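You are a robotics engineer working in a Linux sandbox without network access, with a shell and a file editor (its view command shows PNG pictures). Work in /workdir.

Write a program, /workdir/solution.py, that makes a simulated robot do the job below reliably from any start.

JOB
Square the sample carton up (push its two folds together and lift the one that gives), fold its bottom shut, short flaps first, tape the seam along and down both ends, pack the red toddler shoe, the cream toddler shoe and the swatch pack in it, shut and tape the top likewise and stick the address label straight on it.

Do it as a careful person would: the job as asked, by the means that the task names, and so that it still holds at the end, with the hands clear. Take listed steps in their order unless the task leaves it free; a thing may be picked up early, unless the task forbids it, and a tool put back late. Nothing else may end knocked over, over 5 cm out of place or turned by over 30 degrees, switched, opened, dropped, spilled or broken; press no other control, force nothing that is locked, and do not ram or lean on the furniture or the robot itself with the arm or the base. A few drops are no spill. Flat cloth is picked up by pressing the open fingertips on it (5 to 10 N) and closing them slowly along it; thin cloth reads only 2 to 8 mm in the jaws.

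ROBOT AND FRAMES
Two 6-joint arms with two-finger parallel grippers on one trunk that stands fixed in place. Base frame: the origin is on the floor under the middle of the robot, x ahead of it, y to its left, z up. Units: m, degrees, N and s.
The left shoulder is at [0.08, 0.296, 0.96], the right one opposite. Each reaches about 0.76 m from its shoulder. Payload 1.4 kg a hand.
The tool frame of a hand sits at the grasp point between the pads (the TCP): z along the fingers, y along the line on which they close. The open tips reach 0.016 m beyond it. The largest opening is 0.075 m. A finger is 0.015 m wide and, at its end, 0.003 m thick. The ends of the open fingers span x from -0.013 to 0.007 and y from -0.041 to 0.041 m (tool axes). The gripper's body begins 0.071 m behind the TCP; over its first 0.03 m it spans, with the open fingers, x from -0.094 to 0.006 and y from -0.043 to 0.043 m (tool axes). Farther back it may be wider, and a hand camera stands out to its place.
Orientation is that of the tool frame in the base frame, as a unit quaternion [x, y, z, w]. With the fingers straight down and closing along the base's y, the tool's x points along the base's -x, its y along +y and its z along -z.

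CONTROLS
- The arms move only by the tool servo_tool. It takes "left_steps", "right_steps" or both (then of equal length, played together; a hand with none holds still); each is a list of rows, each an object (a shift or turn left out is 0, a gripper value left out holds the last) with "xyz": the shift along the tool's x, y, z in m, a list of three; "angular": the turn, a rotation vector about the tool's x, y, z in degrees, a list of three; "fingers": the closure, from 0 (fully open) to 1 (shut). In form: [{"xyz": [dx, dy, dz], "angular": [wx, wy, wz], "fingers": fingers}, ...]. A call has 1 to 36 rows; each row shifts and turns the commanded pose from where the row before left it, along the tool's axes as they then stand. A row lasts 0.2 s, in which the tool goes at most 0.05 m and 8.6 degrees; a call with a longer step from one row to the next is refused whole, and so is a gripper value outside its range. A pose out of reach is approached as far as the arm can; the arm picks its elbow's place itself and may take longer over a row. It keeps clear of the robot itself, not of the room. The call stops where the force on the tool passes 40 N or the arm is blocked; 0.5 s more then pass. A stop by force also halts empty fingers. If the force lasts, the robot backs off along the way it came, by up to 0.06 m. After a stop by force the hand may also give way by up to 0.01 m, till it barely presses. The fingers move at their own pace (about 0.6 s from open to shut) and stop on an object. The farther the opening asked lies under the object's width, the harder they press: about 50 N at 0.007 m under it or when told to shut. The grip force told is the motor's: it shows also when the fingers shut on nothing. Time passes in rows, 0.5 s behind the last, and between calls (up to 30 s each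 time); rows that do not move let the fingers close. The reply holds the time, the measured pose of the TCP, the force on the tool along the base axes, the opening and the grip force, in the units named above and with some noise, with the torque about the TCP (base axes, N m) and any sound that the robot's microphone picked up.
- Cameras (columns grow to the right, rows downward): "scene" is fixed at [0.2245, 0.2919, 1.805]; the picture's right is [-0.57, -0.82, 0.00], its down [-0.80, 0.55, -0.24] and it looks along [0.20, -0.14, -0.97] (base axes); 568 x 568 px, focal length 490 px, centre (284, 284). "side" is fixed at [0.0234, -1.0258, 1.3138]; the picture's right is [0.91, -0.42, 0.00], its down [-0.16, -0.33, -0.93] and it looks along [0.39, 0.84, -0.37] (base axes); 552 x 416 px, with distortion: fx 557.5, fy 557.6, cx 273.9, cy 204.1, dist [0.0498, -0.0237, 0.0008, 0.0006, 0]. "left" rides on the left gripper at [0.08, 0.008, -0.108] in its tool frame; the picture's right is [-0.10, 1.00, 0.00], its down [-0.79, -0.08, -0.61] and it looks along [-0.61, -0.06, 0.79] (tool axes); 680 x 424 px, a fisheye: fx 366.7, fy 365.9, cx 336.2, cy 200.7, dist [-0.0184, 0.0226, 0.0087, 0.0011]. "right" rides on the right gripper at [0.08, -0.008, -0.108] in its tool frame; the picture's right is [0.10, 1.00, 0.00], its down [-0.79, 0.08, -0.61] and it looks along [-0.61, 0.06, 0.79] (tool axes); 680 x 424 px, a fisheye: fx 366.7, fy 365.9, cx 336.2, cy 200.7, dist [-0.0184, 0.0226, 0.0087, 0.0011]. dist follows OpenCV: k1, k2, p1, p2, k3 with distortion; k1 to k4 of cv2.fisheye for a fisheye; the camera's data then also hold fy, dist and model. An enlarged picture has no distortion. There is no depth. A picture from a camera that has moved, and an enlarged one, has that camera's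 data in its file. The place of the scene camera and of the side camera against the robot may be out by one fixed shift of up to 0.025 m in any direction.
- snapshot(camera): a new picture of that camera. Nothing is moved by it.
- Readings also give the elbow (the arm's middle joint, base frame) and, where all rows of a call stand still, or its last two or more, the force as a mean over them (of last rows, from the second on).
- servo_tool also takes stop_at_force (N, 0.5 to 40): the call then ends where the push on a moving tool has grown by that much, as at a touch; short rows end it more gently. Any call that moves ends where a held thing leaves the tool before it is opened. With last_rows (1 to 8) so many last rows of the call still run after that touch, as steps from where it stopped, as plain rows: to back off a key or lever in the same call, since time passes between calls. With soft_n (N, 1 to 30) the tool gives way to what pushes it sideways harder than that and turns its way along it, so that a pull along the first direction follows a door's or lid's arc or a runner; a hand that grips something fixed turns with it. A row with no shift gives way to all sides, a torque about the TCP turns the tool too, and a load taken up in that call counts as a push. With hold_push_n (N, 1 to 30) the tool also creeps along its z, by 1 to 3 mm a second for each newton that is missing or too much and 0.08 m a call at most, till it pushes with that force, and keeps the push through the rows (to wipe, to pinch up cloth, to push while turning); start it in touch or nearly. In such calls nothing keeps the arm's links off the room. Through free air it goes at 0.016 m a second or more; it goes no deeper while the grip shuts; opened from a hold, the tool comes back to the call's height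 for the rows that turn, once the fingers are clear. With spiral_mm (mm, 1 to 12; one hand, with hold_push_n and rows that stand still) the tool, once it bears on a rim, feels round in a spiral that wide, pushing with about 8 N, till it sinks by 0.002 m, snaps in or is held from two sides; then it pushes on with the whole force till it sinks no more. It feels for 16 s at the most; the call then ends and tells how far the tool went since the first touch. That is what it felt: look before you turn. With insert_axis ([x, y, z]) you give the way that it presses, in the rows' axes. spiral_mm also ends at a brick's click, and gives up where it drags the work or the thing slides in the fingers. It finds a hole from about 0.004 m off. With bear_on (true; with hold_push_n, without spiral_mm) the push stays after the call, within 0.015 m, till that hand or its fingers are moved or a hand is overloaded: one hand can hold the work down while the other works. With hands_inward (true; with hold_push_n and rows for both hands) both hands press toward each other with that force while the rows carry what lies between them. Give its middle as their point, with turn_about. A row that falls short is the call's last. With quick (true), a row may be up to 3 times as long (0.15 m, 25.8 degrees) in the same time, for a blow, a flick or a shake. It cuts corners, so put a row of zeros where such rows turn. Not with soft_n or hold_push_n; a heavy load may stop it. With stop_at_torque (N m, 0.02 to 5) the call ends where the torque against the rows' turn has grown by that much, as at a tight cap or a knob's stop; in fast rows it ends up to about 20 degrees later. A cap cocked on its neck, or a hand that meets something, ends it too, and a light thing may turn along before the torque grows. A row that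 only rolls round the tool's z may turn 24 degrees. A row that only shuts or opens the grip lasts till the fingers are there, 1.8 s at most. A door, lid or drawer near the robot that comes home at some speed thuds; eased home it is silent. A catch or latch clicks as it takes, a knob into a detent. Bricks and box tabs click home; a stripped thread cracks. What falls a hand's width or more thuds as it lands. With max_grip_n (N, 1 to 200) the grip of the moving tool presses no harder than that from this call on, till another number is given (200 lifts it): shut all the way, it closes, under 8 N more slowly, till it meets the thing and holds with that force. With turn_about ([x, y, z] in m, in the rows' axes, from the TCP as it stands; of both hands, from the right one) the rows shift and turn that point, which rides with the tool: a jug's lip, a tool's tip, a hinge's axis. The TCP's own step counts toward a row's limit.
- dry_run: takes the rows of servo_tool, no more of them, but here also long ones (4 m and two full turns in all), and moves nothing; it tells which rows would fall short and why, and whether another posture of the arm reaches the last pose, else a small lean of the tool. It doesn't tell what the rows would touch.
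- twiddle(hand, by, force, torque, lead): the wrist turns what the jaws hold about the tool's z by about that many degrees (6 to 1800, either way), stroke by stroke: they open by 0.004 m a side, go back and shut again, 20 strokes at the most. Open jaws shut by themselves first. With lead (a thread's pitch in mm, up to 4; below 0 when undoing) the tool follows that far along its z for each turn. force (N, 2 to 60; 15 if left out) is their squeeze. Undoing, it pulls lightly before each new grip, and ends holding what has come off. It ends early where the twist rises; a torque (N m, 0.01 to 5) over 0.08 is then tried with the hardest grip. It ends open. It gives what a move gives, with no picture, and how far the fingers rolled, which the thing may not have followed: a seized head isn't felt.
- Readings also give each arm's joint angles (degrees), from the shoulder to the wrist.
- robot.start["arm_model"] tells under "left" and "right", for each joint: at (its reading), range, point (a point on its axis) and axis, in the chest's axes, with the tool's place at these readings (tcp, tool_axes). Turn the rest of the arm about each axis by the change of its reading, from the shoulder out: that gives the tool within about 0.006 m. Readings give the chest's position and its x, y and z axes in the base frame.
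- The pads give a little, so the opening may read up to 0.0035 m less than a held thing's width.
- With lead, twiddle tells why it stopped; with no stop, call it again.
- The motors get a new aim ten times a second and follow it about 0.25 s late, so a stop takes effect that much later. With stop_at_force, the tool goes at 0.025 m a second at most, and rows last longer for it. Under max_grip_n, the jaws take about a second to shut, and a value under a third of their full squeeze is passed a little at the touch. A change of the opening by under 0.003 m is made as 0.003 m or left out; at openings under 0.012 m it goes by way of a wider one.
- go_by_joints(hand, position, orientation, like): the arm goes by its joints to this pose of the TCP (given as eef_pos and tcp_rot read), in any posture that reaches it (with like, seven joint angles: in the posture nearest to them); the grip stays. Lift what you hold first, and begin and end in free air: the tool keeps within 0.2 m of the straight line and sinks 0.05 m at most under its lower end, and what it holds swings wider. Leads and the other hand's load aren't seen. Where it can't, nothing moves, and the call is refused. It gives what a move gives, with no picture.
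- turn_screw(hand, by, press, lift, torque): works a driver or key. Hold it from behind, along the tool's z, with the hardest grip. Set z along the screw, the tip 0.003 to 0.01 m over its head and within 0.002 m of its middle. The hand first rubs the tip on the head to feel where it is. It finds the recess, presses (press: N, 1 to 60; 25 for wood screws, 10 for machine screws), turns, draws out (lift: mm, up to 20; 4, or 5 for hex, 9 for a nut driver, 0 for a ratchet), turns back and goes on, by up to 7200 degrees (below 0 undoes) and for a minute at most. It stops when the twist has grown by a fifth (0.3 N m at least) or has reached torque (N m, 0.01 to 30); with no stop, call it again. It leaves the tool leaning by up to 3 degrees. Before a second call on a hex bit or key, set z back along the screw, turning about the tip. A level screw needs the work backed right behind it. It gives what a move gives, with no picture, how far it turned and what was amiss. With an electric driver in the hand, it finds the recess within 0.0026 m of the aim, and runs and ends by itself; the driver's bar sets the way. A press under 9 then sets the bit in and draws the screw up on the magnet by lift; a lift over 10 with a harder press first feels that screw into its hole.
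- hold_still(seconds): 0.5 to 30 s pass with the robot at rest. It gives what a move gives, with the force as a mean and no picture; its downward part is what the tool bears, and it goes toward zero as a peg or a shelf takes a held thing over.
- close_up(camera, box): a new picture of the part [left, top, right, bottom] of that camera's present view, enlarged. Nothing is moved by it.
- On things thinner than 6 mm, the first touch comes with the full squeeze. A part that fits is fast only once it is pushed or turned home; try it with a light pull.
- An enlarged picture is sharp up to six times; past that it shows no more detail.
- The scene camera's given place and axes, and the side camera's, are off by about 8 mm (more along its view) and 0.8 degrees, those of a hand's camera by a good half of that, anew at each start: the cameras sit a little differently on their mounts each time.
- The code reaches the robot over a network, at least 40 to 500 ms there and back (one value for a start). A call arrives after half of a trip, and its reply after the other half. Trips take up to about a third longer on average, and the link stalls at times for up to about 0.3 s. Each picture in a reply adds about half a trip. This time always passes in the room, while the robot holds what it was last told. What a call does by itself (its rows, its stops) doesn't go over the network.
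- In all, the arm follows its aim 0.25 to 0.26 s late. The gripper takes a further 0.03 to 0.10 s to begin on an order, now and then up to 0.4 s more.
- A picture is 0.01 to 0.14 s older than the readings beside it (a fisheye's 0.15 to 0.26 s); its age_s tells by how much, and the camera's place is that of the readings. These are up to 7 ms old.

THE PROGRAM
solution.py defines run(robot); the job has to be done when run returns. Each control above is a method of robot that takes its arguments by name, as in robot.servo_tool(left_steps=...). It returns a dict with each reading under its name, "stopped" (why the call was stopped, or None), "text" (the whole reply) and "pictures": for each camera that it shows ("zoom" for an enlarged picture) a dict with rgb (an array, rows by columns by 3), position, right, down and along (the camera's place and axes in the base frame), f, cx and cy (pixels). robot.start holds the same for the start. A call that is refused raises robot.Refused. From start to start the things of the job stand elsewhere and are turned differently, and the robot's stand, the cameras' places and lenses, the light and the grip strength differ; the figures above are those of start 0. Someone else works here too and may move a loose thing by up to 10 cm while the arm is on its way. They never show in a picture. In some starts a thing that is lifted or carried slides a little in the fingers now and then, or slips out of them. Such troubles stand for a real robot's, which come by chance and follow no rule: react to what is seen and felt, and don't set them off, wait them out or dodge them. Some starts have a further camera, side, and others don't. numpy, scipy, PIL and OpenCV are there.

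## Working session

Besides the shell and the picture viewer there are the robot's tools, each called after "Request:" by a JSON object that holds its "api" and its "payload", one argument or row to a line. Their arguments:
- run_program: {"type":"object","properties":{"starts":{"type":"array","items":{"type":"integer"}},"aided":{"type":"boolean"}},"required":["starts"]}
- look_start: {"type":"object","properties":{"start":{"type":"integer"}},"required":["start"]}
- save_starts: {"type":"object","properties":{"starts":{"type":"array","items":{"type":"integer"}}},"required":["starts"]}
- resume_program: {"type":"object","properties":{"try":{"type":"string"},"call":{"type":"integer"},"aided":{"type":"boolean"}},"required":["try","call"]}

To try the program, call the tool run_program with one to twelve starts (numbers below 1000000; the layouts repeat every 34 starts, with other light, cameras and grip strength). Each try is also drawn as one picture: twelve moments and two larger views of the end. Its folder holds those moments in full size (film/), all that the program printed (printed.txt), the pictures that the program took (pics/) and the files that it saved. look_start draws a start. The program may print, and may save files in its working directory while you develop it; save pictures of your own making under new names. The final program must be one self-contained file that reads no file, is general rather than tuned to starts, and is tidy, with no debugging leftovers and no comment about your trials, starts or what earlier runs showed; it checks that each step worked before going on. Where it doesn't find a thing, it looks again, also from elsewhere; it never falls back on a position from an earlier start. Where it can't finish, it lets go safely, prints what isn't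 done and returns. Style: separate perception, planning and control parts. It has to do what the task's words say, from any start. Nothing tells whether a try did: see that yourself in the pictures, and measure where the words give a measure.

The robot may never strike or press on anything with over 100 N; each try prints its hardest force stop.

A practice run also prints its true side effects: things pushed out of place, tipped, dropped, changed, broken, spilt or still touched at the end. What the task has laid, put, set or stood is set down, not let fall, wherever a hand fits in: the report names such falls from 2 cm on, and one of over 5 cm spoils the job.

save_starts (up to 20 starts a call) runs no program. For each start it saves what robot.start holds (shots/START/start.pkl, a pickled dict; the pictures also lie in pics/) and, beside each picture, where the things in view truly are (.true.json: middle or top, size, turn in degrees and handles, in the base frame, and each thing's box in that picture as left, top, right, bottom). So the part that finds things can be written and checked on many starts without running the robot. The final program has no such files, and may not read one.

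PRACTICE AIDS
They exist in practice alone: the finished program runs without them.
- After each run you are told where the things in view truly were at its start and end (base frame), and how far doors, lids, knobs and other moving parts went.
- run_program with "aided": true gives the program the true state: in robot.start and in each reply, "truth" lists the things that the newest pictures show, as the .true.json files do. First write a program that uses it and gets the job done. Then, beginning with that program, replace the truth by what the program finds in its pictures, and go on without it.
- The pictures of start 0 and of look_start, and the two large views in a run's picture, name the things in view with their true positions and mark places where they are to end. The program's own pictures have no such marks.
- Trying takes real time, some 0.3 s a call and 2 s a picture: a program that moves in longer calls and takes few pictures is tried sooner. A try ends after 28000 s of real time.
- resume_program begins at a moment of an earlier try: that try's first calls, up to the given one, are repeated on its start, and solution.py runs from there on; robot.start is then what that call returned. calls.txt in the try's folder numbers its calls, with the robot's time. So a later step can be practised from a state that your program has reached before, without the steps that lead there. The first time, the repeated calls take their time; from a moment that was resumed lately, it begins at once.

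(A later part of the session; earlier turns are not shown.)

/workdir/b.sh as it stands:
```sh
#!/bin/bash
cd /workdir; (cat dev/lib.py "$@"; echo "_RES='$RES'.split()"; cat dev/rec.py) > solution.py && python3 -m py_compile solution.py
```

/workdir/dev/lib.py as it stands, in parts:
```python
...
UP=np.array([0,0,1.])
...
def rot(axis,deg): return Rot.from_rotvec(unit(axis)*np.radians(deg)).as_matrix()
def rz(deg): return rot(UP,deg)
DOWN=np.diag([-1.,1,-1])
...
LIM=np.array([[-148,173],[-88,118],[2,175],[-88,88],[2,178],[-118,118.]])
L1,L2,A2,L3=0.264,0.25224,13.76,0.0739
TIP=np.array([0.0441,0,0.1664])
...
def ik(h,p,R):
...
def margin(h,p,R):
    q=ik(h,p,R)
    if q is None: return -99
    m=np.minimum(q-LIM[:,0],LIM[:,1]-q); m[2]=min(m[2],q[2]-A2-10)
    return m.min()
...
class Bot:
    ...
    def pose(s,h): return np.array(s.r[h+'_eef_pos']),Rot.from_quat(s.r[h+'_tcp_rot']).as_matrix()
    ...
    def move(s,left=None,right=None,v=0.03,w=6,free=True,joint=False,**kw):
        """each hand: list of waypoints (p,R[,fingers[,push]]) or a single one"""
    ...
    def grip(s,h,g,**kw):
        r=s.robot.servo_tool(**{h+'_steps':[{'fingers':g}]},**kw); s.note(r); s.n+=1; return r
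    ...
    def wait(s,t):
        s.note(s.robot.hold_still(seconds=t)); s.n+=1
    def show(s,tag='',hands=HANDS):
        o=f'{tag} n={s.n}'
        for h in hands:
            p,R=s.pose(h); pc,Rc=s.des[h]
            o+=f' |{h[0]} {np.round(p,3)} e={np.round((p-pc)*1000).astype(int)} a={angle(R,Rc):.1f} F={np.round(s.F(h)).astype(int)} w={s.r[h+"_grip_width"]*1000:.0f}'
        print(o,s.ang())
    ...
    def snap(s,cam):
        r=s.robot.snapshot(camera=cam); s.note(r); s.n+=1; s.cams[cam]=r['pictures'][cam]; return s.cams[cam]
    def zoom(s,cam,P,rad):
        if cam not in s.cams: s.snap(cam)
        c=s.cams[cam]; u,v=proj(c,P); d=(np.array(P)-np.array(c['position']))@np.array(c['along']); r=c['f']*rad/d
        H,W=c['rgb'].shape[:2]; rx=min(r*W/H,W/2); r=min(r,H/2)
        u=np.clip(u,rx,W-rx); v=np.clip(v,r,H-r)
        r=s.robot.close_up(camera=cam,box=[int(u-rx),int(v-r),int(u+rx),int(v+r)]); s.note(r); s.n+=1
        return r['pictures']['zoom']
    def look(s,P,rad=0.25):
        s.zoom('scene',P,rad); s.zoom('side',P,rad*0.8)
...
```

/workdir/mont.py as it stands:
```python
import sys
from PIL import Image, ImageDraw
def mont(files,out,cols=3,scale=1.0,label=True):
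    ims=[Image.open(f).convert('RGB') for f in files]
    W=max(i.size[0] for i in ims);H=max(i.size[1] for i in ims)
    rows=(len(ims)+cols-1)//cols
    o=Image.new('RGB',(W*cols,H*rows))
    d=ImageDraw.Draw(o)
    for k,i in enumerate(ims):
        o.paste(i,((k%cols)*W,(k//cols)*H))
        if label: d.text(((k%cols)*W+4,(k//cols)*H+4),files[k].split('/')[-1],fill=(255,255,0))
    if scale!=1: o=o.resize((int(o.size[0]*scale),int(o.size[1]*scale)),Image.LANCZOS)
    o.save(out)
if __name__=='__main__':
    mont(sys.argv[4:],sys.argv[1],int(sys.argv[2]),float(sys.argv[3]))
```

View /workdir/start0/pics/000_scene.png

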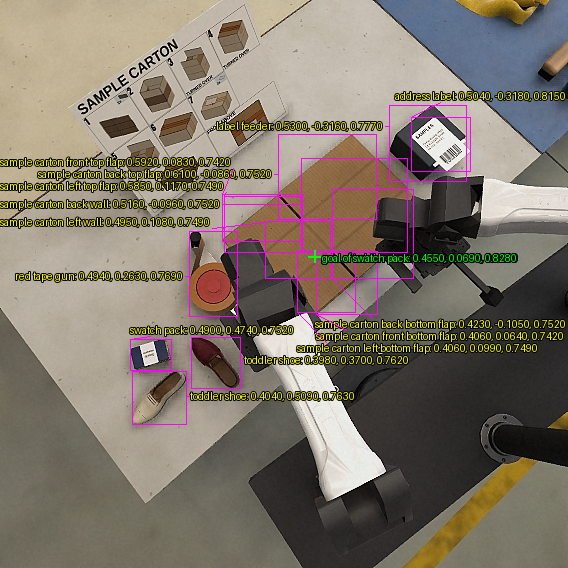

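View /workdir/start0/pics/000_side.png

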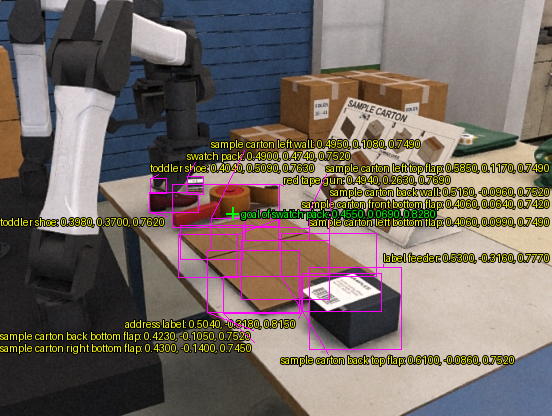

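```bash
cd /workdir && ls shots/5 shots/5/pics && python3 -c "
import json
d=json.load(open('shots/5/pics/000_scene.true.json')) if __import__('os').path.exists('shots/5/pics/000_scene.true.json') else None
for t in (d if isinstance(d,list) else d.get('things',d)): 
    t=dict(t); t.pop('box',None); print(t)
"; cat dev/e4.py; cat dev/e5.py; cat v.sh last.sh
```

```text
shots/5:
pics
start.pkl

shots/5/pics:
000_left.json
000_left.png
000_left.true.json
000_right.json
000_right.png
000_right.true.json
000_scene.json
000_scene.png
000_scene.true.json
000_side.json
000_side.png
000_side.true.json
{'name': 'sample carton', 'centre': [0.483, -0.041, 0.742], 'size': [0.24, 0.101, 0.004], 'yaw': -91.0, 'tilt': 0, 'foot_top_z': [0.74, 0.743]}
{'name': 'toddler shoe', 'centre': [0.395, 0.424, 0.762], 'size': [0.141, 0.05, 0.044], 'yaw': 2.0, 'tilt': 0, 'foot_top_z': [0.74, 0.784]}
{'name': 'sample carton inside', 'top': [0.439, -0.04, 0.828], 'size': [0.228, 0.158], 'yaw': -91.0}
{'name': 'toddler shoe', 'centre': [0.384, 0.321, 0.763], 'size': [0.141, 0.05, 0.045], 'yaw': 11.0, 'tilt': 0, 'foot_top_z': [0.74, 0.785]}
{'name': 'swatch pack', 'centre': [0.578, 0.352, 0.752], 'size': [0.075, 0.046, 0.025], 'yaw': 60.0, 'tilt': 0, 'foot_top_z': [0.74, 0.765]}
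{'name': 'address label', 'centre': [0.439, -0.43, 0.815], 'size': [0.076, 0.114, 0.0], 'yaw': -91.0, 'tilt': 0, 'foot_top_z': [0.814, 0.816]}
{'name': 'label feeder', 'centre': [0.465, -0.43, 0.777], 'size': [0.12, 0.118, 0.075], 'yaw': -91.0, 'tilt': 0, 'foot_top_z': [0.74, 0.815]}
{'name': 'red tape gun', 'centre': [0.502, 0.148, 0.769], 'size': [0.307, 0.125, 0.058], 'yaw': 9.0, 'tilt': 0, 'foot_top_z': [0.74, 0.798], 'handles': [[0.412, 0.117, 0.769]]}
{'name': 'sample carton left bottom flap', 'centre': [0.394, -0.003, 0.749], 'handles': [[0.359, -0.03, 0.75]], 'moves': 'turns', 'axis': [-0.02, -1.0, 0.03], 'pivot': [0.437, -0.004, 0.749], 'now': 0.0, 'shut_open': [90.0, 0.0]}
{'name': 'sample carton right bottom flap', 'centre': [0.388, -0.243, 0.745], 'handles': [[0.354, -0.215, 0.744]], 'moves': 'turns', 'axis': [0.02, 1.0, -0.03], 'pivot': [0.431, -0.245, 0.745], 'now': -0.0, 'shut_open': [90.0, 0.0]}
{'name': 'sample carton back bottom flap', 'centre': [0.385, -0.208, 0.752], 'handles': [[0.35, -0.246, 0.752]], 'moves': 'turns', 'axis': [-0.02, -1.0, 0.0], 'pivot': [0.428, -0.209, 0.752], 'now': 0.0, 'shut_open': [90.0, 0.0]}
{'name': 'sample carton front bottom flap', 'centre': [0.389, -0.038, 0.742], 'handles': [[0.356, 0.001, 0.742]], 'moves': 'turns', 'axis': [0.02, 1.0, 0.0], 'pivot': [0.433, -0.039, 0.742], 'now': 0.0, 'shut_open': [90.0, 0.0]}
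{'name': 'sample carton left wall', 'centre': [0.484, -0.006, 0.749], 'moves': 'turns', 'axis': [-1.0, 0.02, 0.0], 'pivot': [0.482, -0.091, 0.75], 'now': 2.0, 'shut_open': [90.0, 0.0]}
{'name': 'sample carton right wall', 'centre': [0.478, -0.246, 0.745], 'moves': 'turns', 'axis': [-1.0, 0.02, 0.0], 'pivot': [0.48, -0.161, 0.743], 'now': 2.0, 'shut_open': [90.0, 0.0]}
{'name': 'sample carton back wall', 'centre': [0.479, -0.211, 0.752], 'moves': 'turns', 'axis': [-1.0, 0.02, 0.0], 'pivot': [0.476, -0.331, 0.75], 'now': 178.0, 'shut_open': [90.0, 0.0]}
{'name': 'sample carton left top flap', 'centre': [0.574, -0.008, 0.749], 'handles': [[0.609, -0.009, 0.749]], 'moves': 'turns', 'axis': [0.02, 1.0, -0.03], 'pivot': [0.531, -0.007, 0.749], 'now': 0.0, 'shut_open': [90.0, 0.0]}
import time
def run(robot):
    t0=time.time()
    b=Bot(robot); rng=np.random.default_rng(1); log=[]
    q={'left':np.array([-10,20,95,30,90,0.]),'right':np.array([-10,20,95,30,90,0.])}
    for h in HANDS:
        p,R=fk(h,q[h]); r=robot.go_by_joints(hand=h,position=list(p),orientation=list(Rot.from_matrix(R).as_quat())); b.note(r); b.cmd[h]=(p,R)
    def rec():
        log.append({h:dict(qc=list(ik(h,*b.cmd[h])),qm=list(b.q(h)),qi=list(ik(h,*b.pose(h))),F=list(b.F(h)),T=b.r[h+'_wrist_torque']) for h in HANDS})
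    rec()
    for i in range(70):
        way={}
        for h in HANDS:
            while True:
                sc=[0.7,3,12,25][i%4]
                qn=q[h]+rng.normal(size=6)*sc*np.array([.7,1,1,1,1,2]); p,R=fk(h,qn)
                if margin(h,p,R)>6 and p[2]>0.9 and p[2]<1.2 and .28<p[0]<.6 and 0.17<p[1]*SIDE[h]<0.55 and abs(qn[4]-90)<50 and 90<qn[1:4].sum()<185: break
            n=int(max(1,np.abs(qn-q[h]).max()/8+1)); 
            way[h]=(q[h],qn,n); q[h]=qn
        n=max(w[2] for w in way.values())
        b.move(**{h:[fk(h,w[0]+(w[1]-w[0])*(k+1)/n) for k in range(n)] for h,w in way.items()},v=0.04,w=8); rec()
        if i%10==9: b.wait(1.0); rec()
    json.dump(log,open('log.json','w'))
    print('real',time.time()-t0,'sim',b.r['time'])
def run(robot):
    b=Bot(robot)
    o,ex,ey,ez,t=carton(b)
    Rr=rot(ex,10)@frame(-UP,y=-ex); b.at['right']=np.array([0,0,0.016])
    def arc(a,r=0.14,off=0.005):
        lean=np.clip(115-a,0,70); R=rot(ey,lean)@Rr
        a=math.radians(a); return (o+ex*0.12+(ex*math.cos(a)+UP*math.sin(a))*r+(ex*math.sin(a)-UP*math.cos(a))*off-R[:,2]*0.016,R,1)
    b.move(right=(b.des['right'][0]+ex*0.08,None,1),v=0.015,free=False); b.show('rel',['right']); b.wait(3); b.show('wait',[])
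    b.move(right=(o+ex*0.305+UP*0.03,None,1),v=0.015,free=False); b.show('',['right'])
    def edge(a):
        a=math.radians(a); return (o+ex*0.124+(ex*math.cos(a)+UP*math.sin(a))*0.17+UP*0.002,Rr,1)
    b.move(right=[edge(a) for a in range(10,91,10)],v=0.015,free=False); b.show(90)
    b.wait(10); b.show('held',['right'])
    b.move(right=(b.des['right'][0]+ex*0.15,None,1),v=0.015,free=False); b.show('rel',['right']); b.wait(3); b.show('wait',[]); b.wait(10); b.show('wait',[])
    o,ex,ey,ez,t=carton(b)
    b.move(right=[(edge(t-10)[0]+ex*.02,Rr,1)]+[edge(a) for a in np.linspace(t-10,70,5)]+[arc(a) for a in range(80,116,5)],v=0.015,free=False); b.show(115)
    b.look(o+UP*.08,0.27)
    b.move(right=[arc(a) for a in range(110,79,-10)]+[(edge(60)[0]+ex*.07,Rr,1)],v=0.015,free=False); b.show('rel',['right']); b.wait(3); b.show('wait',[])
#!/bin/bash
# v.sh cols scale [first [count]] : montage of the last run's pictures -> pics/a.png
cd /workdir; d=$(./last.sh); python3 mont.py pics/a.png $1 $2 $(ls $d/pics/*.png | grep -v /000_ | tail -n +${3:-1} | head -${4:-40})
#!/bin/bash
ls -d /workdir/runs/* | sort -t/ -k4 -n | tail -${1:-1}
```

```bash
cd /workdir && mkdir -p an && cat > an/s1.py <<'EOF'
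import sys; sys.path.insert(0,'dev')
from lib import *
import itertools
def fik(s,P,R):
    w=P-R@TIP-np.array([0.06,0.3*s,0.96]); head=np.arctan2(w[...,1],w[...,0]); c,sn=np.cos(head),np.sin(head)
    def un(v): return np.stack([c*v[...,0]+sn*v[...,1],-sn*v[...,0]+c*v[...,1],v[...,2]+0*c],-1)
    z=un(R[...,:,2]); x=un(R[...,:,0])
    side=np.arcsin(np.clip(-z[...,1],-1,1)); pitch=np.arctan2(z[...,0],z[...,2]); pitch=np.where(pitch<-np.pi/4,pitch+2*np.pi,pitch)
    x0=np.stack([np.cos(pitch),0*pitch,-np.sin(pitch)],-1); y0=np.cross(z,x0); roll=np.arctan2((x*y0).sum(-1),(x*x0).sum(-1))
    r=np.hypot(w[...,0],w[...,1])-.02-L3*np.sin(pitch); v=w[...,2]-L3*np.cos(pitch); cc=(r*r+v*v-L1*L1-L2*L2)/(2*L1*L2)
    b=np.arccos(np.clip(cc,-1,1)); q2=np.degrees(np.arctan2(r,v)-np.arctan2(L2*np.sin(b),L1+L2*np.cos(b))); q3=np.degrees(b)+A2
    q=np.stack([-s*np.degrees(head),q2,q3,np.degrees(pitch)-q2-q3,90-s*np.degrees(side),-s*np.degrees(roll)],-1)
    m=np.minimum(q-LIM[:,0],LIM[:,1]-q); m[...,2]=np.minimum(m[...,2],q[...,2]-A2-10)
    return q,m.min(-1)
if __name__=='__main__':
  TH=np.arange(-90,61,5)
  for ztop in (0.93,0.849):
   for tau in (0,20,40):
    t=np.radians(tau); Rg=np.column_stack([[-np.cos(t),0,-np.sin(t)],[0,1,0],[np.sin(t),0,-np.cos(t)]]); pg=np.array([-0.21+tau*.0008,0.0325,0])
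    res=[]
    for psi in range(0,360,10):
        d=rz(psi)@[1,0,0]; Gs=[]
        for th in np.radians(TH):
            u=-UP*np.cos(th)+d*np.sin(th); v=-d*np.cos(th)-UP*np.sin(th); Gs.append(np.column_stack([u,v,np.cross(u,v)]))
        Gs=np.array(Gs); R=Gs@Rg; off=Gs@pg
        for cx in np.arange(0.34,0.58,0.04):
          for cy in np.arange(-0.2,0.21,0.04):
            c=np.array([cx,cy,ztop]); pts=np.array([c-d*.134-UP*.05,c-d*.134+UP*.012,c+UP*.012,c+d*.134+UP*.012,c+d*.134-UP*.06])
            q,m=fik(1,pts[:,None]+off[None],np.broadcast_to(R,(5,)+R.shape))
            sc=min(m[0,TH>=10].max(),m[1,TH>=5].max(),m[2,TH<=30].max(),m[3,TH<=-50].max(),m[4,TH<=-55].max(),m[4,TH==-30].max())
            res.append((sc,psi,cx,cy))
    res.sort(reverse=True); print(ztop,tau,len([r for r in res if r[0]>3]),[tuple(np.round(r,2)) for r in res[:1]])
    for cx in np.arange(0.34,0.58,0.04):
        print('  %.2f'%cx,' '.join('%3d@%3d'%max((r[0],r[1]) for r in res if abs(r[2]-cx)<.001 and abs(r[3]-cy)<.001) for cy in np.arange(-0.2,0.21,0.04)))
EOF
python3 an/s1.py
```

```text
0.93 0 0 [(np.float64(-32.0), np.float64(330.0), np.float64(0.38), np.float64(-0.08))]
  0.34 -31@330 -31@330 -31@330 -31@330 -32@350 -32@350 -31@350 -31@350 -32@100 -32@100 -32@110
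  0.38 -31@330 -31@330 -31@330 -31@330 -32@350 -32@350 -31@350 -32@120 -32@120 -32@110 -31@110
  0.42 -31@330 -31@330 -31@330 -32@350 -32@350 -32@350 -31@350 -31@110 -31@110 -32@130 -31@110
  0.46 -31@330 -31@330 -32@350 -32@350 -32@350 -32@350 -31@350 -32@120 -31@130 -32@130 -32@130
  0.50 -31@330 -31@330 -32@350 -32@350 -31@110 -31@350 -31@130 -32@130 -32@130 -32@130 -32@140
  0.54 -31@330 -32@350 -32@350 -32@350 -32@350 -31@130 -31@350 -31@110 -32@130 -32@130 -32@140
0.93 20 0 [(np.float64(-10.0), np.float64(140.0), np.float64(0.54), np.float64(0.2))]
  0.34 -10@100 -10@100 -10@100 -10@100 -10@100 -10@100 -12@100 -20@100 -18@110 -11@120 -21@130
  0.38 -10@100 -10@100 -10@100 -10@100 -10@100 -11@110 -10@110 -10@110 -18@110 -22@120 -20@130
  0.42 -10@100 -10@100 -10@110 -10@110 -10@110 -10@110 -10@110 -10@120 -10@120 -15@120 -18@130
  0.46 -10@110 -10@110 -10@110 -10@110 -10@110 -10@120 -10@120 -10@120 -11@120 -10@130 -11@130
  0.50 -10@110 -10@110 -10@110 -10@120 -10@120 -10@120 -10@120 -10@120 -10@130 -10@130 -10@140
  0.54 -10@110 -10@120 -10@120 -10@120 -10@120 -10@120 -10@130 -10@130 -10@130 -10@140 -10@140
0.93 40 0 [(np.float64(-10.0), np.float64(130.0), np.float64(0.54), np.float64(0.16))]
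  0.34 -10@ 90 -10@ 90 -10@ 90 -10@ 90 -14@ 90 -15@100 -15@100 -21@110 -21@110 -18@ 50 -15@ 60
  0.38 -10@100 -10@100 -10@100 -10@100 -10@100 -10@100 -16@110 -15@110 -20@120 -19@120 -20@ 60
  0.42 -10@100 -10@100 -10@100 -10@100 -10@100 -11@110 -11@110 -13@110 -15@120 -15@120 -18@130
  0.46 -10@100 -10@110 -10@110 -10@110 -10@110 -10@110 -10@110 -12@120 -10@120 -15@130 -13@130
  0.50 -10@110 -10@110 -10@110 -10@110 -10@110 -10@110 -10@120 -10@120 -10@120 -11@130 -10@130
  0.54 -10@110 -10@110 -10@110 -10@120 -10@120 -10@120 -10@120 -10@120 -10@130 -10@130 -11@130
0.849 0 0 [(np.float64(-32.0), np.float64(330.0), np.float64(0.38), np.float64(-0.08))]
  0.34 -31@330 -31@330 -31@330 -31@330 -32@ 70 -32@ 70 -32@ 70 -32@ 70 -32@ 70 -32@ 80 -32@ 80
  0.38 -31@330 -31@330 -31@330 -31@330 -32@ 80 -32@ 70 -32@ 70 -32@ 80 -32@ 80 -32@ 80 -32@ 90
  0.42 -31@330 -31@330 -31@330 -32@350 -32@350 -32@ 80 -32@ 80 -32@ 80 -32@ 90 -32@ 90 -32@ 90
  0.46 -31@330 -31@330 -32@350 -32@350 -32@350 -32@350 -31@350 -32@ 90 -32@ 90 -32@100 -32@100
  0.50 -31@330 -31@330 -32@350 -32@350 -31@110 -31@350 -31@130 -32@100 -32@100 -32@100 -32@110
  0.54 -31@330 -32@350 -32@350 -32@350 -32@350 -31@130 -31@350 -31@110 -32@130 -32@120 -32@120
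0.849 20 0 [(np.float64(1.36), np.float64(130.0), np.float64(0.34), np.float64(0.2))]
  0.34 -10@100 -10@100 -10@100 -10@100 -16@110 -14@110 -24@ 10 -23@120  -9@120   0@120   1@130
  0.38 -10@100 -10@100 -10@100 -10@110 -10@110 -20@  0 -17@120 -13@120 -23@130 -18@130  -1@130
  0.42 -10@110 -10@110 -10@110 -10@110 -10@110 -12@120 -11@120 -19@130 -14@130 -23@140 -17@140
  0.46 -10@110 -10@110 -10@110 -10@110 -10@120 -10@120 -10@120 -11@130 -14@130 -16@140 -18@140
  0.50 -10@110 -10@120 -10@120 -10@120 -10@120 -10@120 -10@130 -10@130 -10@130 -10@140 -13@140
  0.54 -10@120 -10@120 -10@120 -10@120 -10@120 -10@130 -10@130 -10@130 -10@140 -10@140 -10@140
0.849 40 0 [(np.float64(-1.09), np.float64(130.0), np.float64(0.34), np.float64(0.2))]
  0.34 -10@100 -10@100 -10@100 -10@ 90 -13@100 -12@100 -14@110 -13@110 -17@110  -4@120  -1@130
  0.38 -10@100 -10@100 -10@100 -10@100 -10@100 -11@100 -15@120 -14@120 -13@120 -12@120  -3@130
  0.42 -10@110 -10@110 -10@110 -10@110 -10@110 -10@110 -11@120 -13@110 -14@120 -12@130 -10@130
  0.46 -10@110 -10@110 -10@110 -10@110 -10@120 -10@120 -10@120 -12@120 -11@120 -12@130 -12@130
  0.50 -10@110 -10@120 -10@120 -10@120 -10@120 -10@120 -10@120 -10@130 -10@130 -10@130 -10@130
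  0.54 -10@120 -10@120 -10@120 -10@120 -10@120 -10@130 -10@130 -10@130 -10@130 -10@140 -10@140
```

```bash
cd /workdir && cat >> dev/lib.py <<'EOF'
ROLLER=np.array([0.141,-0.050,0])
def gun_grasp(tau,u=-0.07,flip=False):
    t=math.radians(tau); Rg=np.column_stack([[-math.cos(t),0,-math.sin(t)],[0,1,0],[math.sin(t),0,-math.cos(t)]])
    if flip: Rg=Rg@rz(180)
    return np.array([u,-0.0175,-0.002])-ROLLER,Rg
def gun_rot(d,th,n=UP):
    th=math.radians(th); u=-n*math.cos(th)+d*math.sin(th); v=-d*math.cos(th)-n*math.sin(th)
    return np.column_stack([u,v,np.cross(u,v)])
EOF
cat > an/s2.py <<'EOF'
import sys; sys.path.insert(0,'dev')
from lib import *
pg,Rg=gun_grasp(20,-0.055)
for h in (-10,-20,-30):
  d=rz(h)@[1,0,0]
  for s in (0,0.1):
    for th in (-20,0,20,50):
        G=gun_rot(d,th); p=np.array([0.39,0.04,0.765])+d*s
        q=ik('left',p+G@pg,G@Rg); print(h,s,th,None if q is None else q.round(0),round(margin('left',p+G@pg,G@Rg)))
EOF
python3 an/s2.py
```

```text
-10 0 -20 [ 14.  42.  87.  60.  19. 102.] 16
-10 0 0 [ 15.  23. 119.  25.  21. 104.] 14
-10 0 20 [ 16.  13. 145. -12.  23. 105.] 13
-10 0 50 [ 19.  43. 168. -93.  27. 102.] -5
-10 0.1 -20 [13. 76. 23. 92. 19. 99.] -4
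-10 0.1 0 [ 14.  42.  87.  41.  20. 101.] 17
-10 0.1 20 [ 15.  29. 118.   2.  22. 102.] 16
-10 0.1 50 [ 16.  39. 146. -63.  25.  99.] 19
-20 0 -20 [15. 56. 64. 92. 22. 78.] -4
-20 0 0 [14. 35. 99. 61. 21. 73.] 19
-20 0 20 [ 13.  22. 126.  32.  19.  68.] 17
-20 0 50 [ 10.  28. 155. -27.  14.  62.] 12
-20 0.1 -20 None -99
-20 0.1 0 [15. 56. 61. 75. 21. 77.] 13
-20 0.1 20 [ 15.  38. 100.  37.  19.  74.] 17
-20 0.1 50 [ 13.  37. 134. -25.  15.  73.] 13
-30 0 -20 [ 17.  72.  34. 119.  28.  62.] -31
-30 0 0 [14. 47. 81. 89. 25. 50.] -1
-30 0 20 [ 11.  36. 107.  69.  22.  35.] 19
-30 0 50 [  5.  40. 128.  49.  16.   1.] 14
-30 0.1 -20 None -99
-30 0.1 0 None -99
-30 0.1 20 [15. 51. 77. 73. 20. 46.] 15
-30 0.1 50 [ 12.  45. 110.  36.  13.  27.] 11
```

```bash
cd /workdir && cat > dev/e6a.py <<'EOF'
def gshow(b,tag):
    p,R=b.pose('left'); G=R@b.Rg.T; o=p-G@b.pg
    s=''
    if 'red tape gun' in b.fresh:
        t=b.T['red tape gun']; c=o-G@ROLLER; hd=c+G@[-0.0935,-0.0175,0]
        s=f"dc={np.round((np.array(t['centre'])-c)*1000)} dh={np.round((np.array(t['handles'][0])-hd)*1000)} tilt {t['tilt']} vs {np.degrees(np.arccos(G[2,2])):.0f} yaw {t['yaw']}"
    b.show(tag,['left']); print('      roller',o.round(3),s,'tq',np.round(b.r['left_wrist_torque'],2),[n for n in b.fresh if 'tape' in n and 'gun' not in n])
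def part1(robot):
    b=Bot(robot); t=b.T['red tape gun']; G=rz(t['yaw']); o=np.array(t['centre'])+G@ROLLER
    b.pg,b.Rg=pg,Rg=gun_grasp(20,-0.058); p=o+G@pg; R=G@Rg
    Rr=rot([0,1,0],-10)@DOWN
    b.move(left=(p+UP*.1,R,0.4),right=([.48,-.25,.85],Rr,1)); b.move(left=(p+UP*.04,R,0.4),right=([.48,-.25,.78],Rr,1),v=.02)
    b.move(right=([.48,-.25,.765],Rr,1,-UP*8),v=.005,free=False)
    b.move(left=(p,R,0.4),v=.01); b.show('at')
    b.grip('left',1); b.wait(.5); gshow(b,'grip')
    b.move(left=(p+UP*.06,R),v=.01,free=False); gshow(b,'lift'); b.wait(1); gshow(b,'lift')
    b.snap('left'); b.look(o,0.2)
    b.move(left=(p+UP*.2,R),v=.02); gshow(b,'high')
    b.d=d=rz(-13)@[1,0,0]; b.p0=p0=np.array([0.385,0.04,0.752+.012])
    b.at['left']=-Rg.T@pg
    def gp(s,z,th,*a):
        G=gun_rot(d,th); return (p0+d*s+UP*z+G@pg,G@Rg,1)+a
    b.gp=gp
    b.move(left=gp(0,.09,10),joint=True); gshow(b,'over')
    b.move(left=gp(0,.02,0),v=.015); gshow(b,'near'); b.look(p0+UP*.05,.12)
    return b
EOF
cat > dev/e6.py <<'EOF'
def run(robot):
    b=part1(robot); gp=b.gp; p0=b.p0; d=b.d
    b.move(left=gp(0,0,0,-UP*5),v=.005,free=False); gshow(b,'press'); b.look(p0+UP*.03,.08)
    b.move(left=gp(.04,0,0,-UP*5),v=.005,free=False); gshow(b,'roll')
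    b.move(left=gp(.08,0,5,-UP*5),v=.005,free=False); gshow(b,'roll'); b.look(p0+d*.05+UP*.03,.1); b.snap('left')
    b.move(left=gp(.11,0.03,10,-UP*0),v=.005,free=False); gshow(b,'span'); b.look(p0+d*.05+UP*.03,.1)
EOF
./b.sh dev/e6a.py dev/e6.py
```

```text
(no output)
```

Request:
{"api": "run_program", "payload": {
  "starts": [5],
  "aided": true
}}

```text
start 5: the program ran to its end; ended at 36 s after 27 calls; force stops 0; side effects: parcel back is still touched; parcel gun is still touched; picture: runs/013_start5/film.png
truly, at the start (base frame, m): sample carton middle [0.483, -0.041, 0.742], turned -91.0 degrees; toddler shoe middle [0.395, 0.424, 0.762], turned 2.0 degrees; sample carton inside top [0.439, -0.04, 0.828], turned -91.0 degrees; toddler shoe middle [0.384, 0.321, 0.763], turned 11.0 degrees; swatch pack middle [0.578, 0.352, 0.752], turned 60.0 degrees; address label middle [0.439, -0.43, 0.815], turned -91.0 degrees; label feeder middle [0.465, -0.43, 0.777], turned -91.0 degrees; red tape gun middle [0.502, 0.148, 0.769], turned 9.0 degrees; sample carton left bottom flap middle [0.394, -0.003, 0.749], turned to 0.0 degrees (shut 90.0, open 0.0); sample carton right bottom flap middle [0.388, -0.243, 0.745], turned to -0.0 degrees (shut 90.0, open 0.0); sample carton back bottom flap middle [0.385, -0.208, 0.752], turned to 0.0 degrees (shut 90.0, open 0.0); sample carton front bottom flap middle [0.389, -0.038, 0.742], turned to 0.0 degrees (shut 90.0, open 0.0); sample carton left wall middle [0.484, -0.006, 0.749], turned to 2.0 degrees (shut 90.0, open 0.0); sample carton right wall middle [0.478, -0.246, 0.745], turned to 2.0 degrees (shut 90.0, open 0.0); sample carton back wall middle [0.479, -0.211, 0.752],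 turned to 178.0 degrees (shut 90.0, open 0.0); sample carton left top flap middle [0.574, -0.008, 0.749], turned to 0.0 degrees (shut 90.0, open 0.0)
truly, at the end (base frame, m): sample carton middle [0.483, -0.041, 0.746], turned -92.0 degrees; toddler shoe middle [0.395, 0.424, 0.762], turned 2.0 degrees; sample carton inside top [0.439, -0.043, 0.833], turned -92.0 degrees; toddler shoe middle [0.384, 0.321, 0.763], turned 11.0 degrees; swatch pack middle [0.578, 0.352, 0.752], turned 60.0 degrees; address label middle [0.439, -0.43, 0.815], turned -91.0 degrees; sample carton right wall middle [0.478, -0.246, 0.742], turned to 2.0 degrees (shut 90.0, open 0.0); sample carton back wall middle [0.479, -0.211, 0.75], turned to 178.0 degrees (shut 90.0, open 0.0); red tape gun middle [0.419, 0.03, 0.913], turned -4.0 degrees; sample carton right bottom flap middle [0.388, -0.243, 0.742], turned to 0.0 degrees (shut 90.0, open 0.0); sample carton back bottom flap middle [0.385, -0.208, 0.75], turned to 0.0 degrees (shut 90.0, open 0.0); sample carton back top flap middle [0.573, -0.213, 0.75], turned to 0.0 degrees (shut 90.0, open 0.0); label feeder middle [0.465, -0.43, 0.777], turned -91.0 degrees; sample carton left bottom flap middle [0.395, -0.003, 0.754], turned to 0.4 degrees (shut 90.0, open 0.0); sample carton front bottom flap middle [0.39, -0.038, 0.746], turned to -0.1 degrees (shut 90.0, open 0.0); sample carton left wall middle [0.484, -0.006, 0.754], turned to 2.0 degrees (shut 90.0, open 0.0)
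truly, parts that move: sample carton left bottom flap turns from 90 (shut) to 0 (open) degrees: 0 at the start, 0 to 0.4 on the way, 0.4 at the end; sample carton right bottom flap turns from 90 (shut) to 0 (open) degrees: -0 at the start, -0 to -0 on the way, 0 at the end; sample carton back bottom flap turns from 90 (shut) to 0 (open) degrees: 0 at the start, 0 to 0 on the way, 0 at the end; sample carton front bottom flap turns from 90 (shut) to 0 (open) degrees: 0 at the start, -0.1 to 0 on the way, -0.1 at the end; sample carton left wall turns from 90 (shut) to 0 (open) degrees: 2 at the start, 2 to 2 on the way, 2 at the end; sample carton right wall turns from 90 (shut) to 0 (open) degrees: 2 at the start, 2 to 2 on the way, 2 at the end; sample carton back wall turns from 90 (shut) to 0 (open) degrees: 178 at the start, 178 to 178 on the way, 178 at the end; sample carton left top flap turns from 90 (shut) to 0 (open) degrees: 0 at the start, 0 to 0 on the way, 0 at the end
at n=4 |l [0.447 0.12  0.767] e=[ 0 -2  0] a=0.2 F=[0 0 2] w=45 |r [ 0.473 -0.252  0.764] e=[-7 -2 -1] a=1.3 F=[-1  1 10] w=0 W2 B[0 0 0 0] T[0 ? ? 0]
grip n=6 |l [0.447 0.12  0.767] e=[ 0 -2  0] a=0.4 F=[0 0 3] w=22 W2 B[0 0 0 0] T[0 ? ? 0]
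      roller [0.649 0.119 0.769] dc=[ 0. -0.  0.] dh=[ 1. -1.  0.] tilt 0 vs 0 yaw 10.0 tq [ 0.26 -0.06  0.03] []
lift n=7 |l [0.428 0.124 0.808] e=[-19   3 -19] a=5.2 F=[ 0  0 -6] w=22 W2 B[0 0 0 0] T[? ? ? 0]
      roller [0.629 0.123 0.792] dc=[-2. -0. -0.] dh=[-1. -1. -2.] tilt 4 vs 5 yaw 9.0 tq [-0.13  0.26  0.  ] []
lift n=8 |l [0.428 0.124 0.808] e=[-20   3 -19] a=5.3 F=[-1  0 -6] w=22 W2 B[0 0 0 0] T[? ? ? 0]
      roller [0.628 0.123 0.791] dc=[-1. -1. -1.] dh=[-1. -1. -2.] tilt 5 vs 5 yaw 9.0 tq [-0.14  0.31  0.  ] []
high n=12 |l [0.434 0.122 0.948] e=[-14   1 -19] a=5.3 F=[ 0  1 -6] w=22 W2 B[0 0 0 0] T[? ? 0 0]
      roller [0.635 0.118 0.931] dc=[-2. -2. -1.] dh=[-2. -1. -2.] tilt 4 vs 5 yaw 8.0 tq [-0.21  0.29  0.03] []
over n=13 |l [0.325 0.054 1.024] e=[  5   1 -20] a=5.1 F=[ 4  0 -5] w=22 W2 B[? 0 0 0] T[? ? 0 0]
      roller [0.395 0.059 0.835] dc=[-3. -2. -1.] dh=[-5. -2. -0.] tilt 85 vs 85 yaw 12.0 tq [ 0.03 -0.03  0.05] []
near n=14 |l [0.355 0.046 0.972] e=[  2   0 -11] a=4.1 F=[-4 -1 -4] w=22 W2 B[0 0 0 0] T[? ? 0 0]
      roller [0.394 0.053 0.774] dc=[-2. -2. -1.] dh=[-5. -2. -1.] tilt 86 vs 86 yaw 47.0 tq [ 0.05 -0.06 -0.02] []
press n=17 |l [0.356 0.044 0.963] e=[ 3 -2  0] a=2.8 F=[0 0 5] w=22 W2 B[0 0 -0 0] T[? ? 0 0]
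      roller [0.398 0.04  0.766] dc=[-2. -2.  1.] dh=[-5. -2.  1.] tilt 89 vs 89 yaw 1.0 tq [ 0.05 -0.27  0.06] []
roll n=20 |l [0.392 0.034 0.964] e=[ 0 -2  1] a=1.7 F=[-3 -2  2] w=22 W2 B[0 0 -0 0] T[? ? 0 0]
      roller [0.429 0.03  0.766] dc=[-3. -3.  0.] dh=[-5. -2.  1.] tilt 89 vs 89 yaw 0.0 tq [-0.11 -0.23  0.  ] []
roll n=21 |l [0.416 0.028 0.961] e=[ 2 -3  1] a=1.0 F=[-5  0  2] w=22 W2 B[0 0 -0 0] T[? ? ? 0]
      roller [0.468 0.02  0.766] dc=[-4. -2.  1.] dh=[-6. -2.  1.] tilt 89 vs 89 yaw -9.0 tq [-0.1  -0.14  0.01] []
span n=25 |l [0.43  0.026 0.974] e=[  3  -2 -10] a=1.6 F=[ 0  0 -6] w=22 W2 B[0 0 -0 0] T[? ? ? 0]
      roller [0.493 0.019 0.783] dc=[-3. -2. -2.] dh=[-5. -2. -2.] tilt 88 vs 89 yaw -4.0 tq [-0.05 -0.02  0.  ] []
```

```bash
cd /workdir && ls runs/013_start5/pics && ./v.sh 4 0.7 4 9
```

```text
000_left.json
000_left.png
000_right.json
000_right.png
000_scene.json
000_scene.png
000_side.json
000_side.png
011_left.json
011_left.png
012_zoom.json
012_zoom.png
013_zoom.json
013_zoom.png
019_zoom.json
019_zoom.png
020_zoom.json
020_zoom.png
022_zoom.json
022_zoom.png
023_zoom.json
023_zoom.png
027_zoom.json
027_zoom.png
028_zoom.json
028_zoom.png
029_left.json
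029_left.png
032_zoom.json
032_zoom.png
033_zoom.json
033_zoom.png
```

View /workdir/pics/a.png

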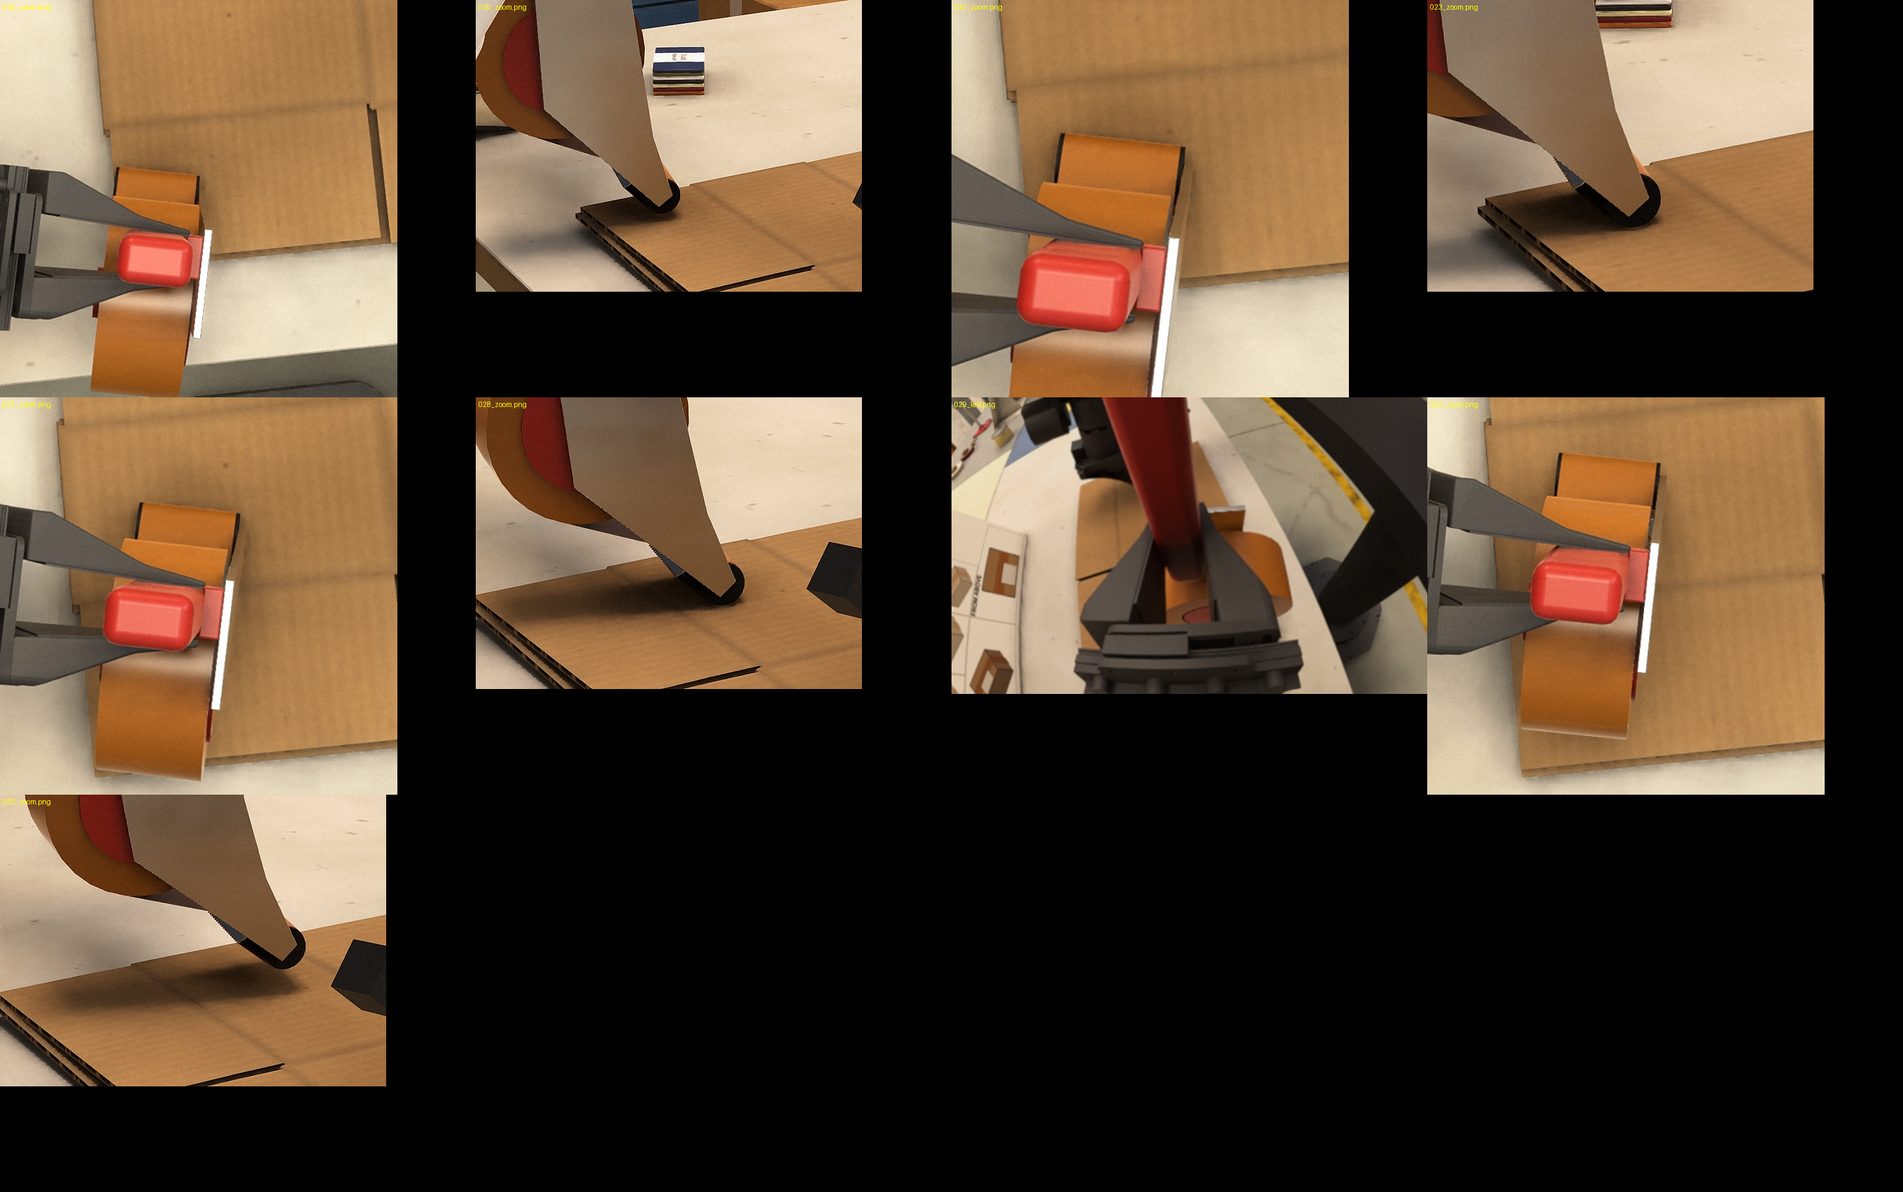

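```bash
cd /workdir && cat runs/013_start5/calls.txt | cut -c1-80 | sed -n 12,20p && cat > dev/e6.py <<'EOF'
def run(robot):
    b=part1(robot); d=b.d; pg,Rg=b.pg,b.Rg
    p0=np.array([0.46,0.0,0.766])
    b.load['left']=(5.4,Rg.T@(np.array([0.02,0,0])-ROLLER-pg))
    def gp(s,z,th,*a):
        G=gun_rot(d,th); return (p0+d*s+UP*z+G@pg,G@Rg,1)+a
    for th,f in ((0,15),(30,10),(45,10),(-15,10)):
        b.move(left=gp(0,.03,th,UP*0),v=.015); gshow(b,f'near {th}')
        b.move(left=gp(0,0,th,-UP*f),v=.005,free=False); b.wait(1); gshow(b,'press'); b.zoom('side',p0+UP*.01,.05)
        b.move(left=gp(.04,0,th,-UP*f),v=.005,free=False); gshow(b,'roll')
        b.move(left=gp(.05,0.02,th,-UP*0),v=.005,free=False); gshow(b,'span'); b.zoom('side',p0+UP*.01+d*.02,.05)
EOF
RES="runs/013_start5 16" ./b.sh dev/e6a.py dev/e6.py
```

```text
12 17.9 s servo_tool
13 22.5 s servo_tool
14 24.6 s servo_tool
15 24.7 s close_up
16 25.0 s close_up
17 26.9 s servo_tool
18 27.1 s close_up
19 27.3 s close_up
20 30.1 s servo_tool
```

Request:
{"api": "resume_program", "payload": {
  "try": "runs/013_start5",
  "call": 16,
  "aided": true
}}

```text
start 5: the program crashed; ended at 68 s after 25 calls; force stops 0; side effects: parcel back is still touched; parcel gun is still touched; picture: runs/014_start5/film.png
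truly, at the start (base frame, m): sample carton middle [0.483, -0.041, 0.742], turned -91.0 degrees; toddler shoe middle [0.395, 0.424, 0.762], turned 2.0 degrees; sample carton inside top [0.439, -0.04, 0.828], turned -91.0 degrees; toddler shoe middle [0.384, 0.321, 0.763], turned 11.0 degrees; swatch pack middle [0.578, 0.352, 0.752], turned 60.0 degrees; address label middle [0.439, -0.43, 0.815], turned -91.0 degrees; label feeder middle [0.465, -0.43, 0.777], turned -91.0 degrees; red tape gun middle [0.502, 0.148, 0.769], turned 9.0 degrees; sample carton left bottom flap middle [0.394, -0.003, 0.749], turned to 0.0 degrees (shut 90.0, open 0.0); sample carton right bottom flap middle [0.388, -0.243, 0.745], turned to -0.0 degrees (shut 90.0, open 0.0); sample carton back bottom flap middle [0.385, -0.208, 0.752], turned to 0.0 degrees (shut 90.0, open 0.0); sample carton front bottom flap middle [0.389, -0.038, 0.742], turned to 0.0 degrees (shut 90.0, open 0.0); sample carton left wall middle [0.484, -0.006, 0.749], turned to 2.0 degrees (shut 90.0, open 0.0); sample carton right wall middle [0.478, -0.246, 0.745], turned to 2.0 degrees (shut 90.0, open 0.0); sample carton back wall middle [0.479, -0.211, 0.752], turned to 178.0 degrees (shut 90.0, open 0.0); sample carton left top flap middle [0.574, -0.008, 0.749], turned to 0.0 degrees (shut 90.0, open 0.0)
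truly, at the end (base frame, m): sample carton middle [0.484, -0.041, 0.743], turned -91.0 degrees; toddler shoe middle [0.395, 0.424, 0.762], turned 2.0 degrees; sample carton inside top [0.439, -0.041, 0.83], turned -91.0 degrees; toddler shoe middle [0.384, 0.321, 0.763], turned 11.0 degrees; swatch pack middle [0.578, 0.352, 0.752], turned 60.0 degrees; address label middle [0.439, -0.43, 0.815], turned -91.0 degrees; sample carton right wall middle [0.478, -0.246, 0.744], turned to 2.0 degrees (shut 90.0, open 0.0); sample carton back wall middle [0.479, -0.211, 0.751], turned to 178.0 degrees (shut 90.0, open 0.0); red tape gun middle [0.449, 0.002, 0.914], turned 167.0 degrees; sample carton right bottom flap middle [0.388, -0.243, 0.744], turned to 0.0 degrees (shut 90.0, open 0.0); sample carton back bottom flap middle [0.385, -0.208, 0.751], turned to 0.0 degrees (shut 90.0, open 0.0); sample carton back top flap middle [0.573, -0.213, 0.751], turned to 0.0 degrees (shut 90.0, open 0.0); label feeder middle [0.465, -0.43, 0.777], turned -91.0 degrees; sample carton left wall middle [0.484, -0.006, 0.75], turned to 2.0 degrees (shut 90.0, open 0.0); sample carton front bottom flap middle [0.39, -0.038, 0.743], turned to -0.0 degrees (shut 90.0, open 0.0); sample carton left bottom flap middle [0.395, -0.003, 0.75], turned to 0.3 degrees (shut 90.0, open 0.0)
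truly, parts that move: sample carton left bottom flap turns from 90 (shut) to 0 (open) degrees: 0 at the start, 0 to 0.5 on the way, 0.3 at the end; sample carton right bottom flap turns from 90 (shut) to 0 (open) degrees: -0 at the start, -0 to -0 on the way, 0 at the end; sample carton back bottom flap turns from 90 (shut) to 0 (open) degrees: 0 at the start, 0 to 0 on the way, 0 at the end; sample carton front bottom flap turns from 90 (shut) to 0 (open) degrees: 0 at the start, -0.1 to 0 on the way, -0 at the end; sample carton left wall turns from 90 (shut) to 0 (open) degrees: 2 at the start, 2 to 2 on the way, 2 at the end; sample carton right wall turns from 90 (shut) to 0 (open) degrees: 2 at the start, 2 to 2 on the way, 2 at the end; sample carton back wall turns from 90 (shut) to 0 (open) degrees: 178 at the start, 178 to 178 on the way, 178 at the end; sample carton left top flap turns from 90 (shut) to 0 (open) degrees: 0 at the start, 0 to 0 on the way, 0 at the end
1 -0.88  0.06] []
roll n=28 |l [0.373 0.017 0.92 ] e=[-1 -1 -2] a=3.1 F=[-3  1  6] w=22 W2 B[0 0 0 0] T[? ? ? 0]
      roller [ 0.49  -0.008  0.757] dc=[-2. -3.  4.] dh=[-6. -2.  2.] tilt 90 vs 90 yaw -14.0 tq [-0.18 -0.81  0.01] []
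span n=29 |l [0.385 0.015 0.944] e=[ 1 -1  2] a=0.8 F=[-1  0 -6] w=22 W2 B[0 0 0 0] T[? ? ? 0]
      roller [ 0.51  -0.014  0.789] dc=[-3. -2.  0.] dh=[-6. -2. -1.] tilt 90 vs 91 yaw -13.0 tq [0.13 0.15 0.07] []
near 45 n=31 |l [0.302 0.034 0.918] e=[1 0 4] a=2.1 F=[ 0  1 -2] w=22 W2 B[0 0 0 0] T[? ? 0 0]
      roller [ 0.465 -0.003  0.806] dc=[-1. -1.  2.] dh=[-4. -1.  1.] tilt 90 vs 91 yaw -13.0 tq [ 0.02  0.26 -0.07] []
press n=33 |l [0.296 0.034 0.887] e=[-4 -1  3] a=6.5 F=[-4  3 12] w=22 W2 B[0 0 0 0] T[? ? 0 0]
      roller [ 0.441 -0.004  0.752] dc=[-1. -1.  5.] dh=[-5. -0.  3.] tilt 91 vs 92 yaw -15.0 tq [ 0.35 -0.58  0.15] []
roll n=35 |l [0.334 0.026 0.888] e=[-5  0  4] a=7.4 F=[-2  0 10] w=22 W2 B[0 0 0 0] T[? ? ? 0]
      roller [ 0.477 -0.014  0.752] dc=[-2. -2.  5.] dh=[-6. -2.  3.] tilt 92 vs 92 yaw -17.0 tq [-0.11 -0.63  0.04] []
span n=36 |l [0.348 0.024 0.907] e=[-1  1  3] a=1.3 F=[-1  0 -6] w=22 W2 B[0 0 -0 0] T[? ? ? 0]
      roller [ 0.508 -0.015  0.791] dc=[-4. -2.  1.] dh=[-6. -3. -0.] tilt 90 vs 91 yaw -13.0 tq [ 0.02  0.21 -0.02] []
near -15 n=38 |l [ 0.482 -0.007  1.004] e=[3 0 7] a=1.0 F=[-7  0 -4] w=22 W2 B[? 0 -0 0] T[? ? 0 0]
      roller [0.464 0.    0.803] dc=[-2. -1. -2.] dh=[-6. -2. -1.] tilt 89 vs 90 yaw 162.0 tq [ 0.01 -0.15 -0.03] []
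press n=40 |l [ 0.482 -0.004  0.964] e=[ 3  2 -2] a=0.6 F=[-1  0  6] w=22 W2 B[0 0 0 0] T[? ? ? 0]
      roller [0.462 0.001 0.764] dc=[-2. -2.  1.] dh=[-6. -2.  2.] tilt 90 vs 90 yaw 167.0 tq [ 0.07  0.1  -0.03] []
Traceback (most recent call last):
  File "solution.py", line 284, in run
    def run(robot): _run(_Rec(robot,_RES))
                    ~~~~^^^^^^^^^^^^^^^^^^
  File "solution.py", line 257, in run
    b.move(left=gp(.04,0,th,-UP*f),v=.005,free=False); gshow(b,'roll')
    ~~~~~~^^^^^^^^^^^^^^^^^^^^^^^^^^^^^^^^^^^^^^^^^^^
  File "solution.py", line 115, in move
    if q is None: raise RuntimeError(f'unreachable {h} {p}')
                  ^^^^^^^^^^^^^^^^^^^^^^^^^^^^^^^^^^^^^^^^^^
RuntimeError: unreachable left [ 0.5181 -0.0155  0.9666]
```

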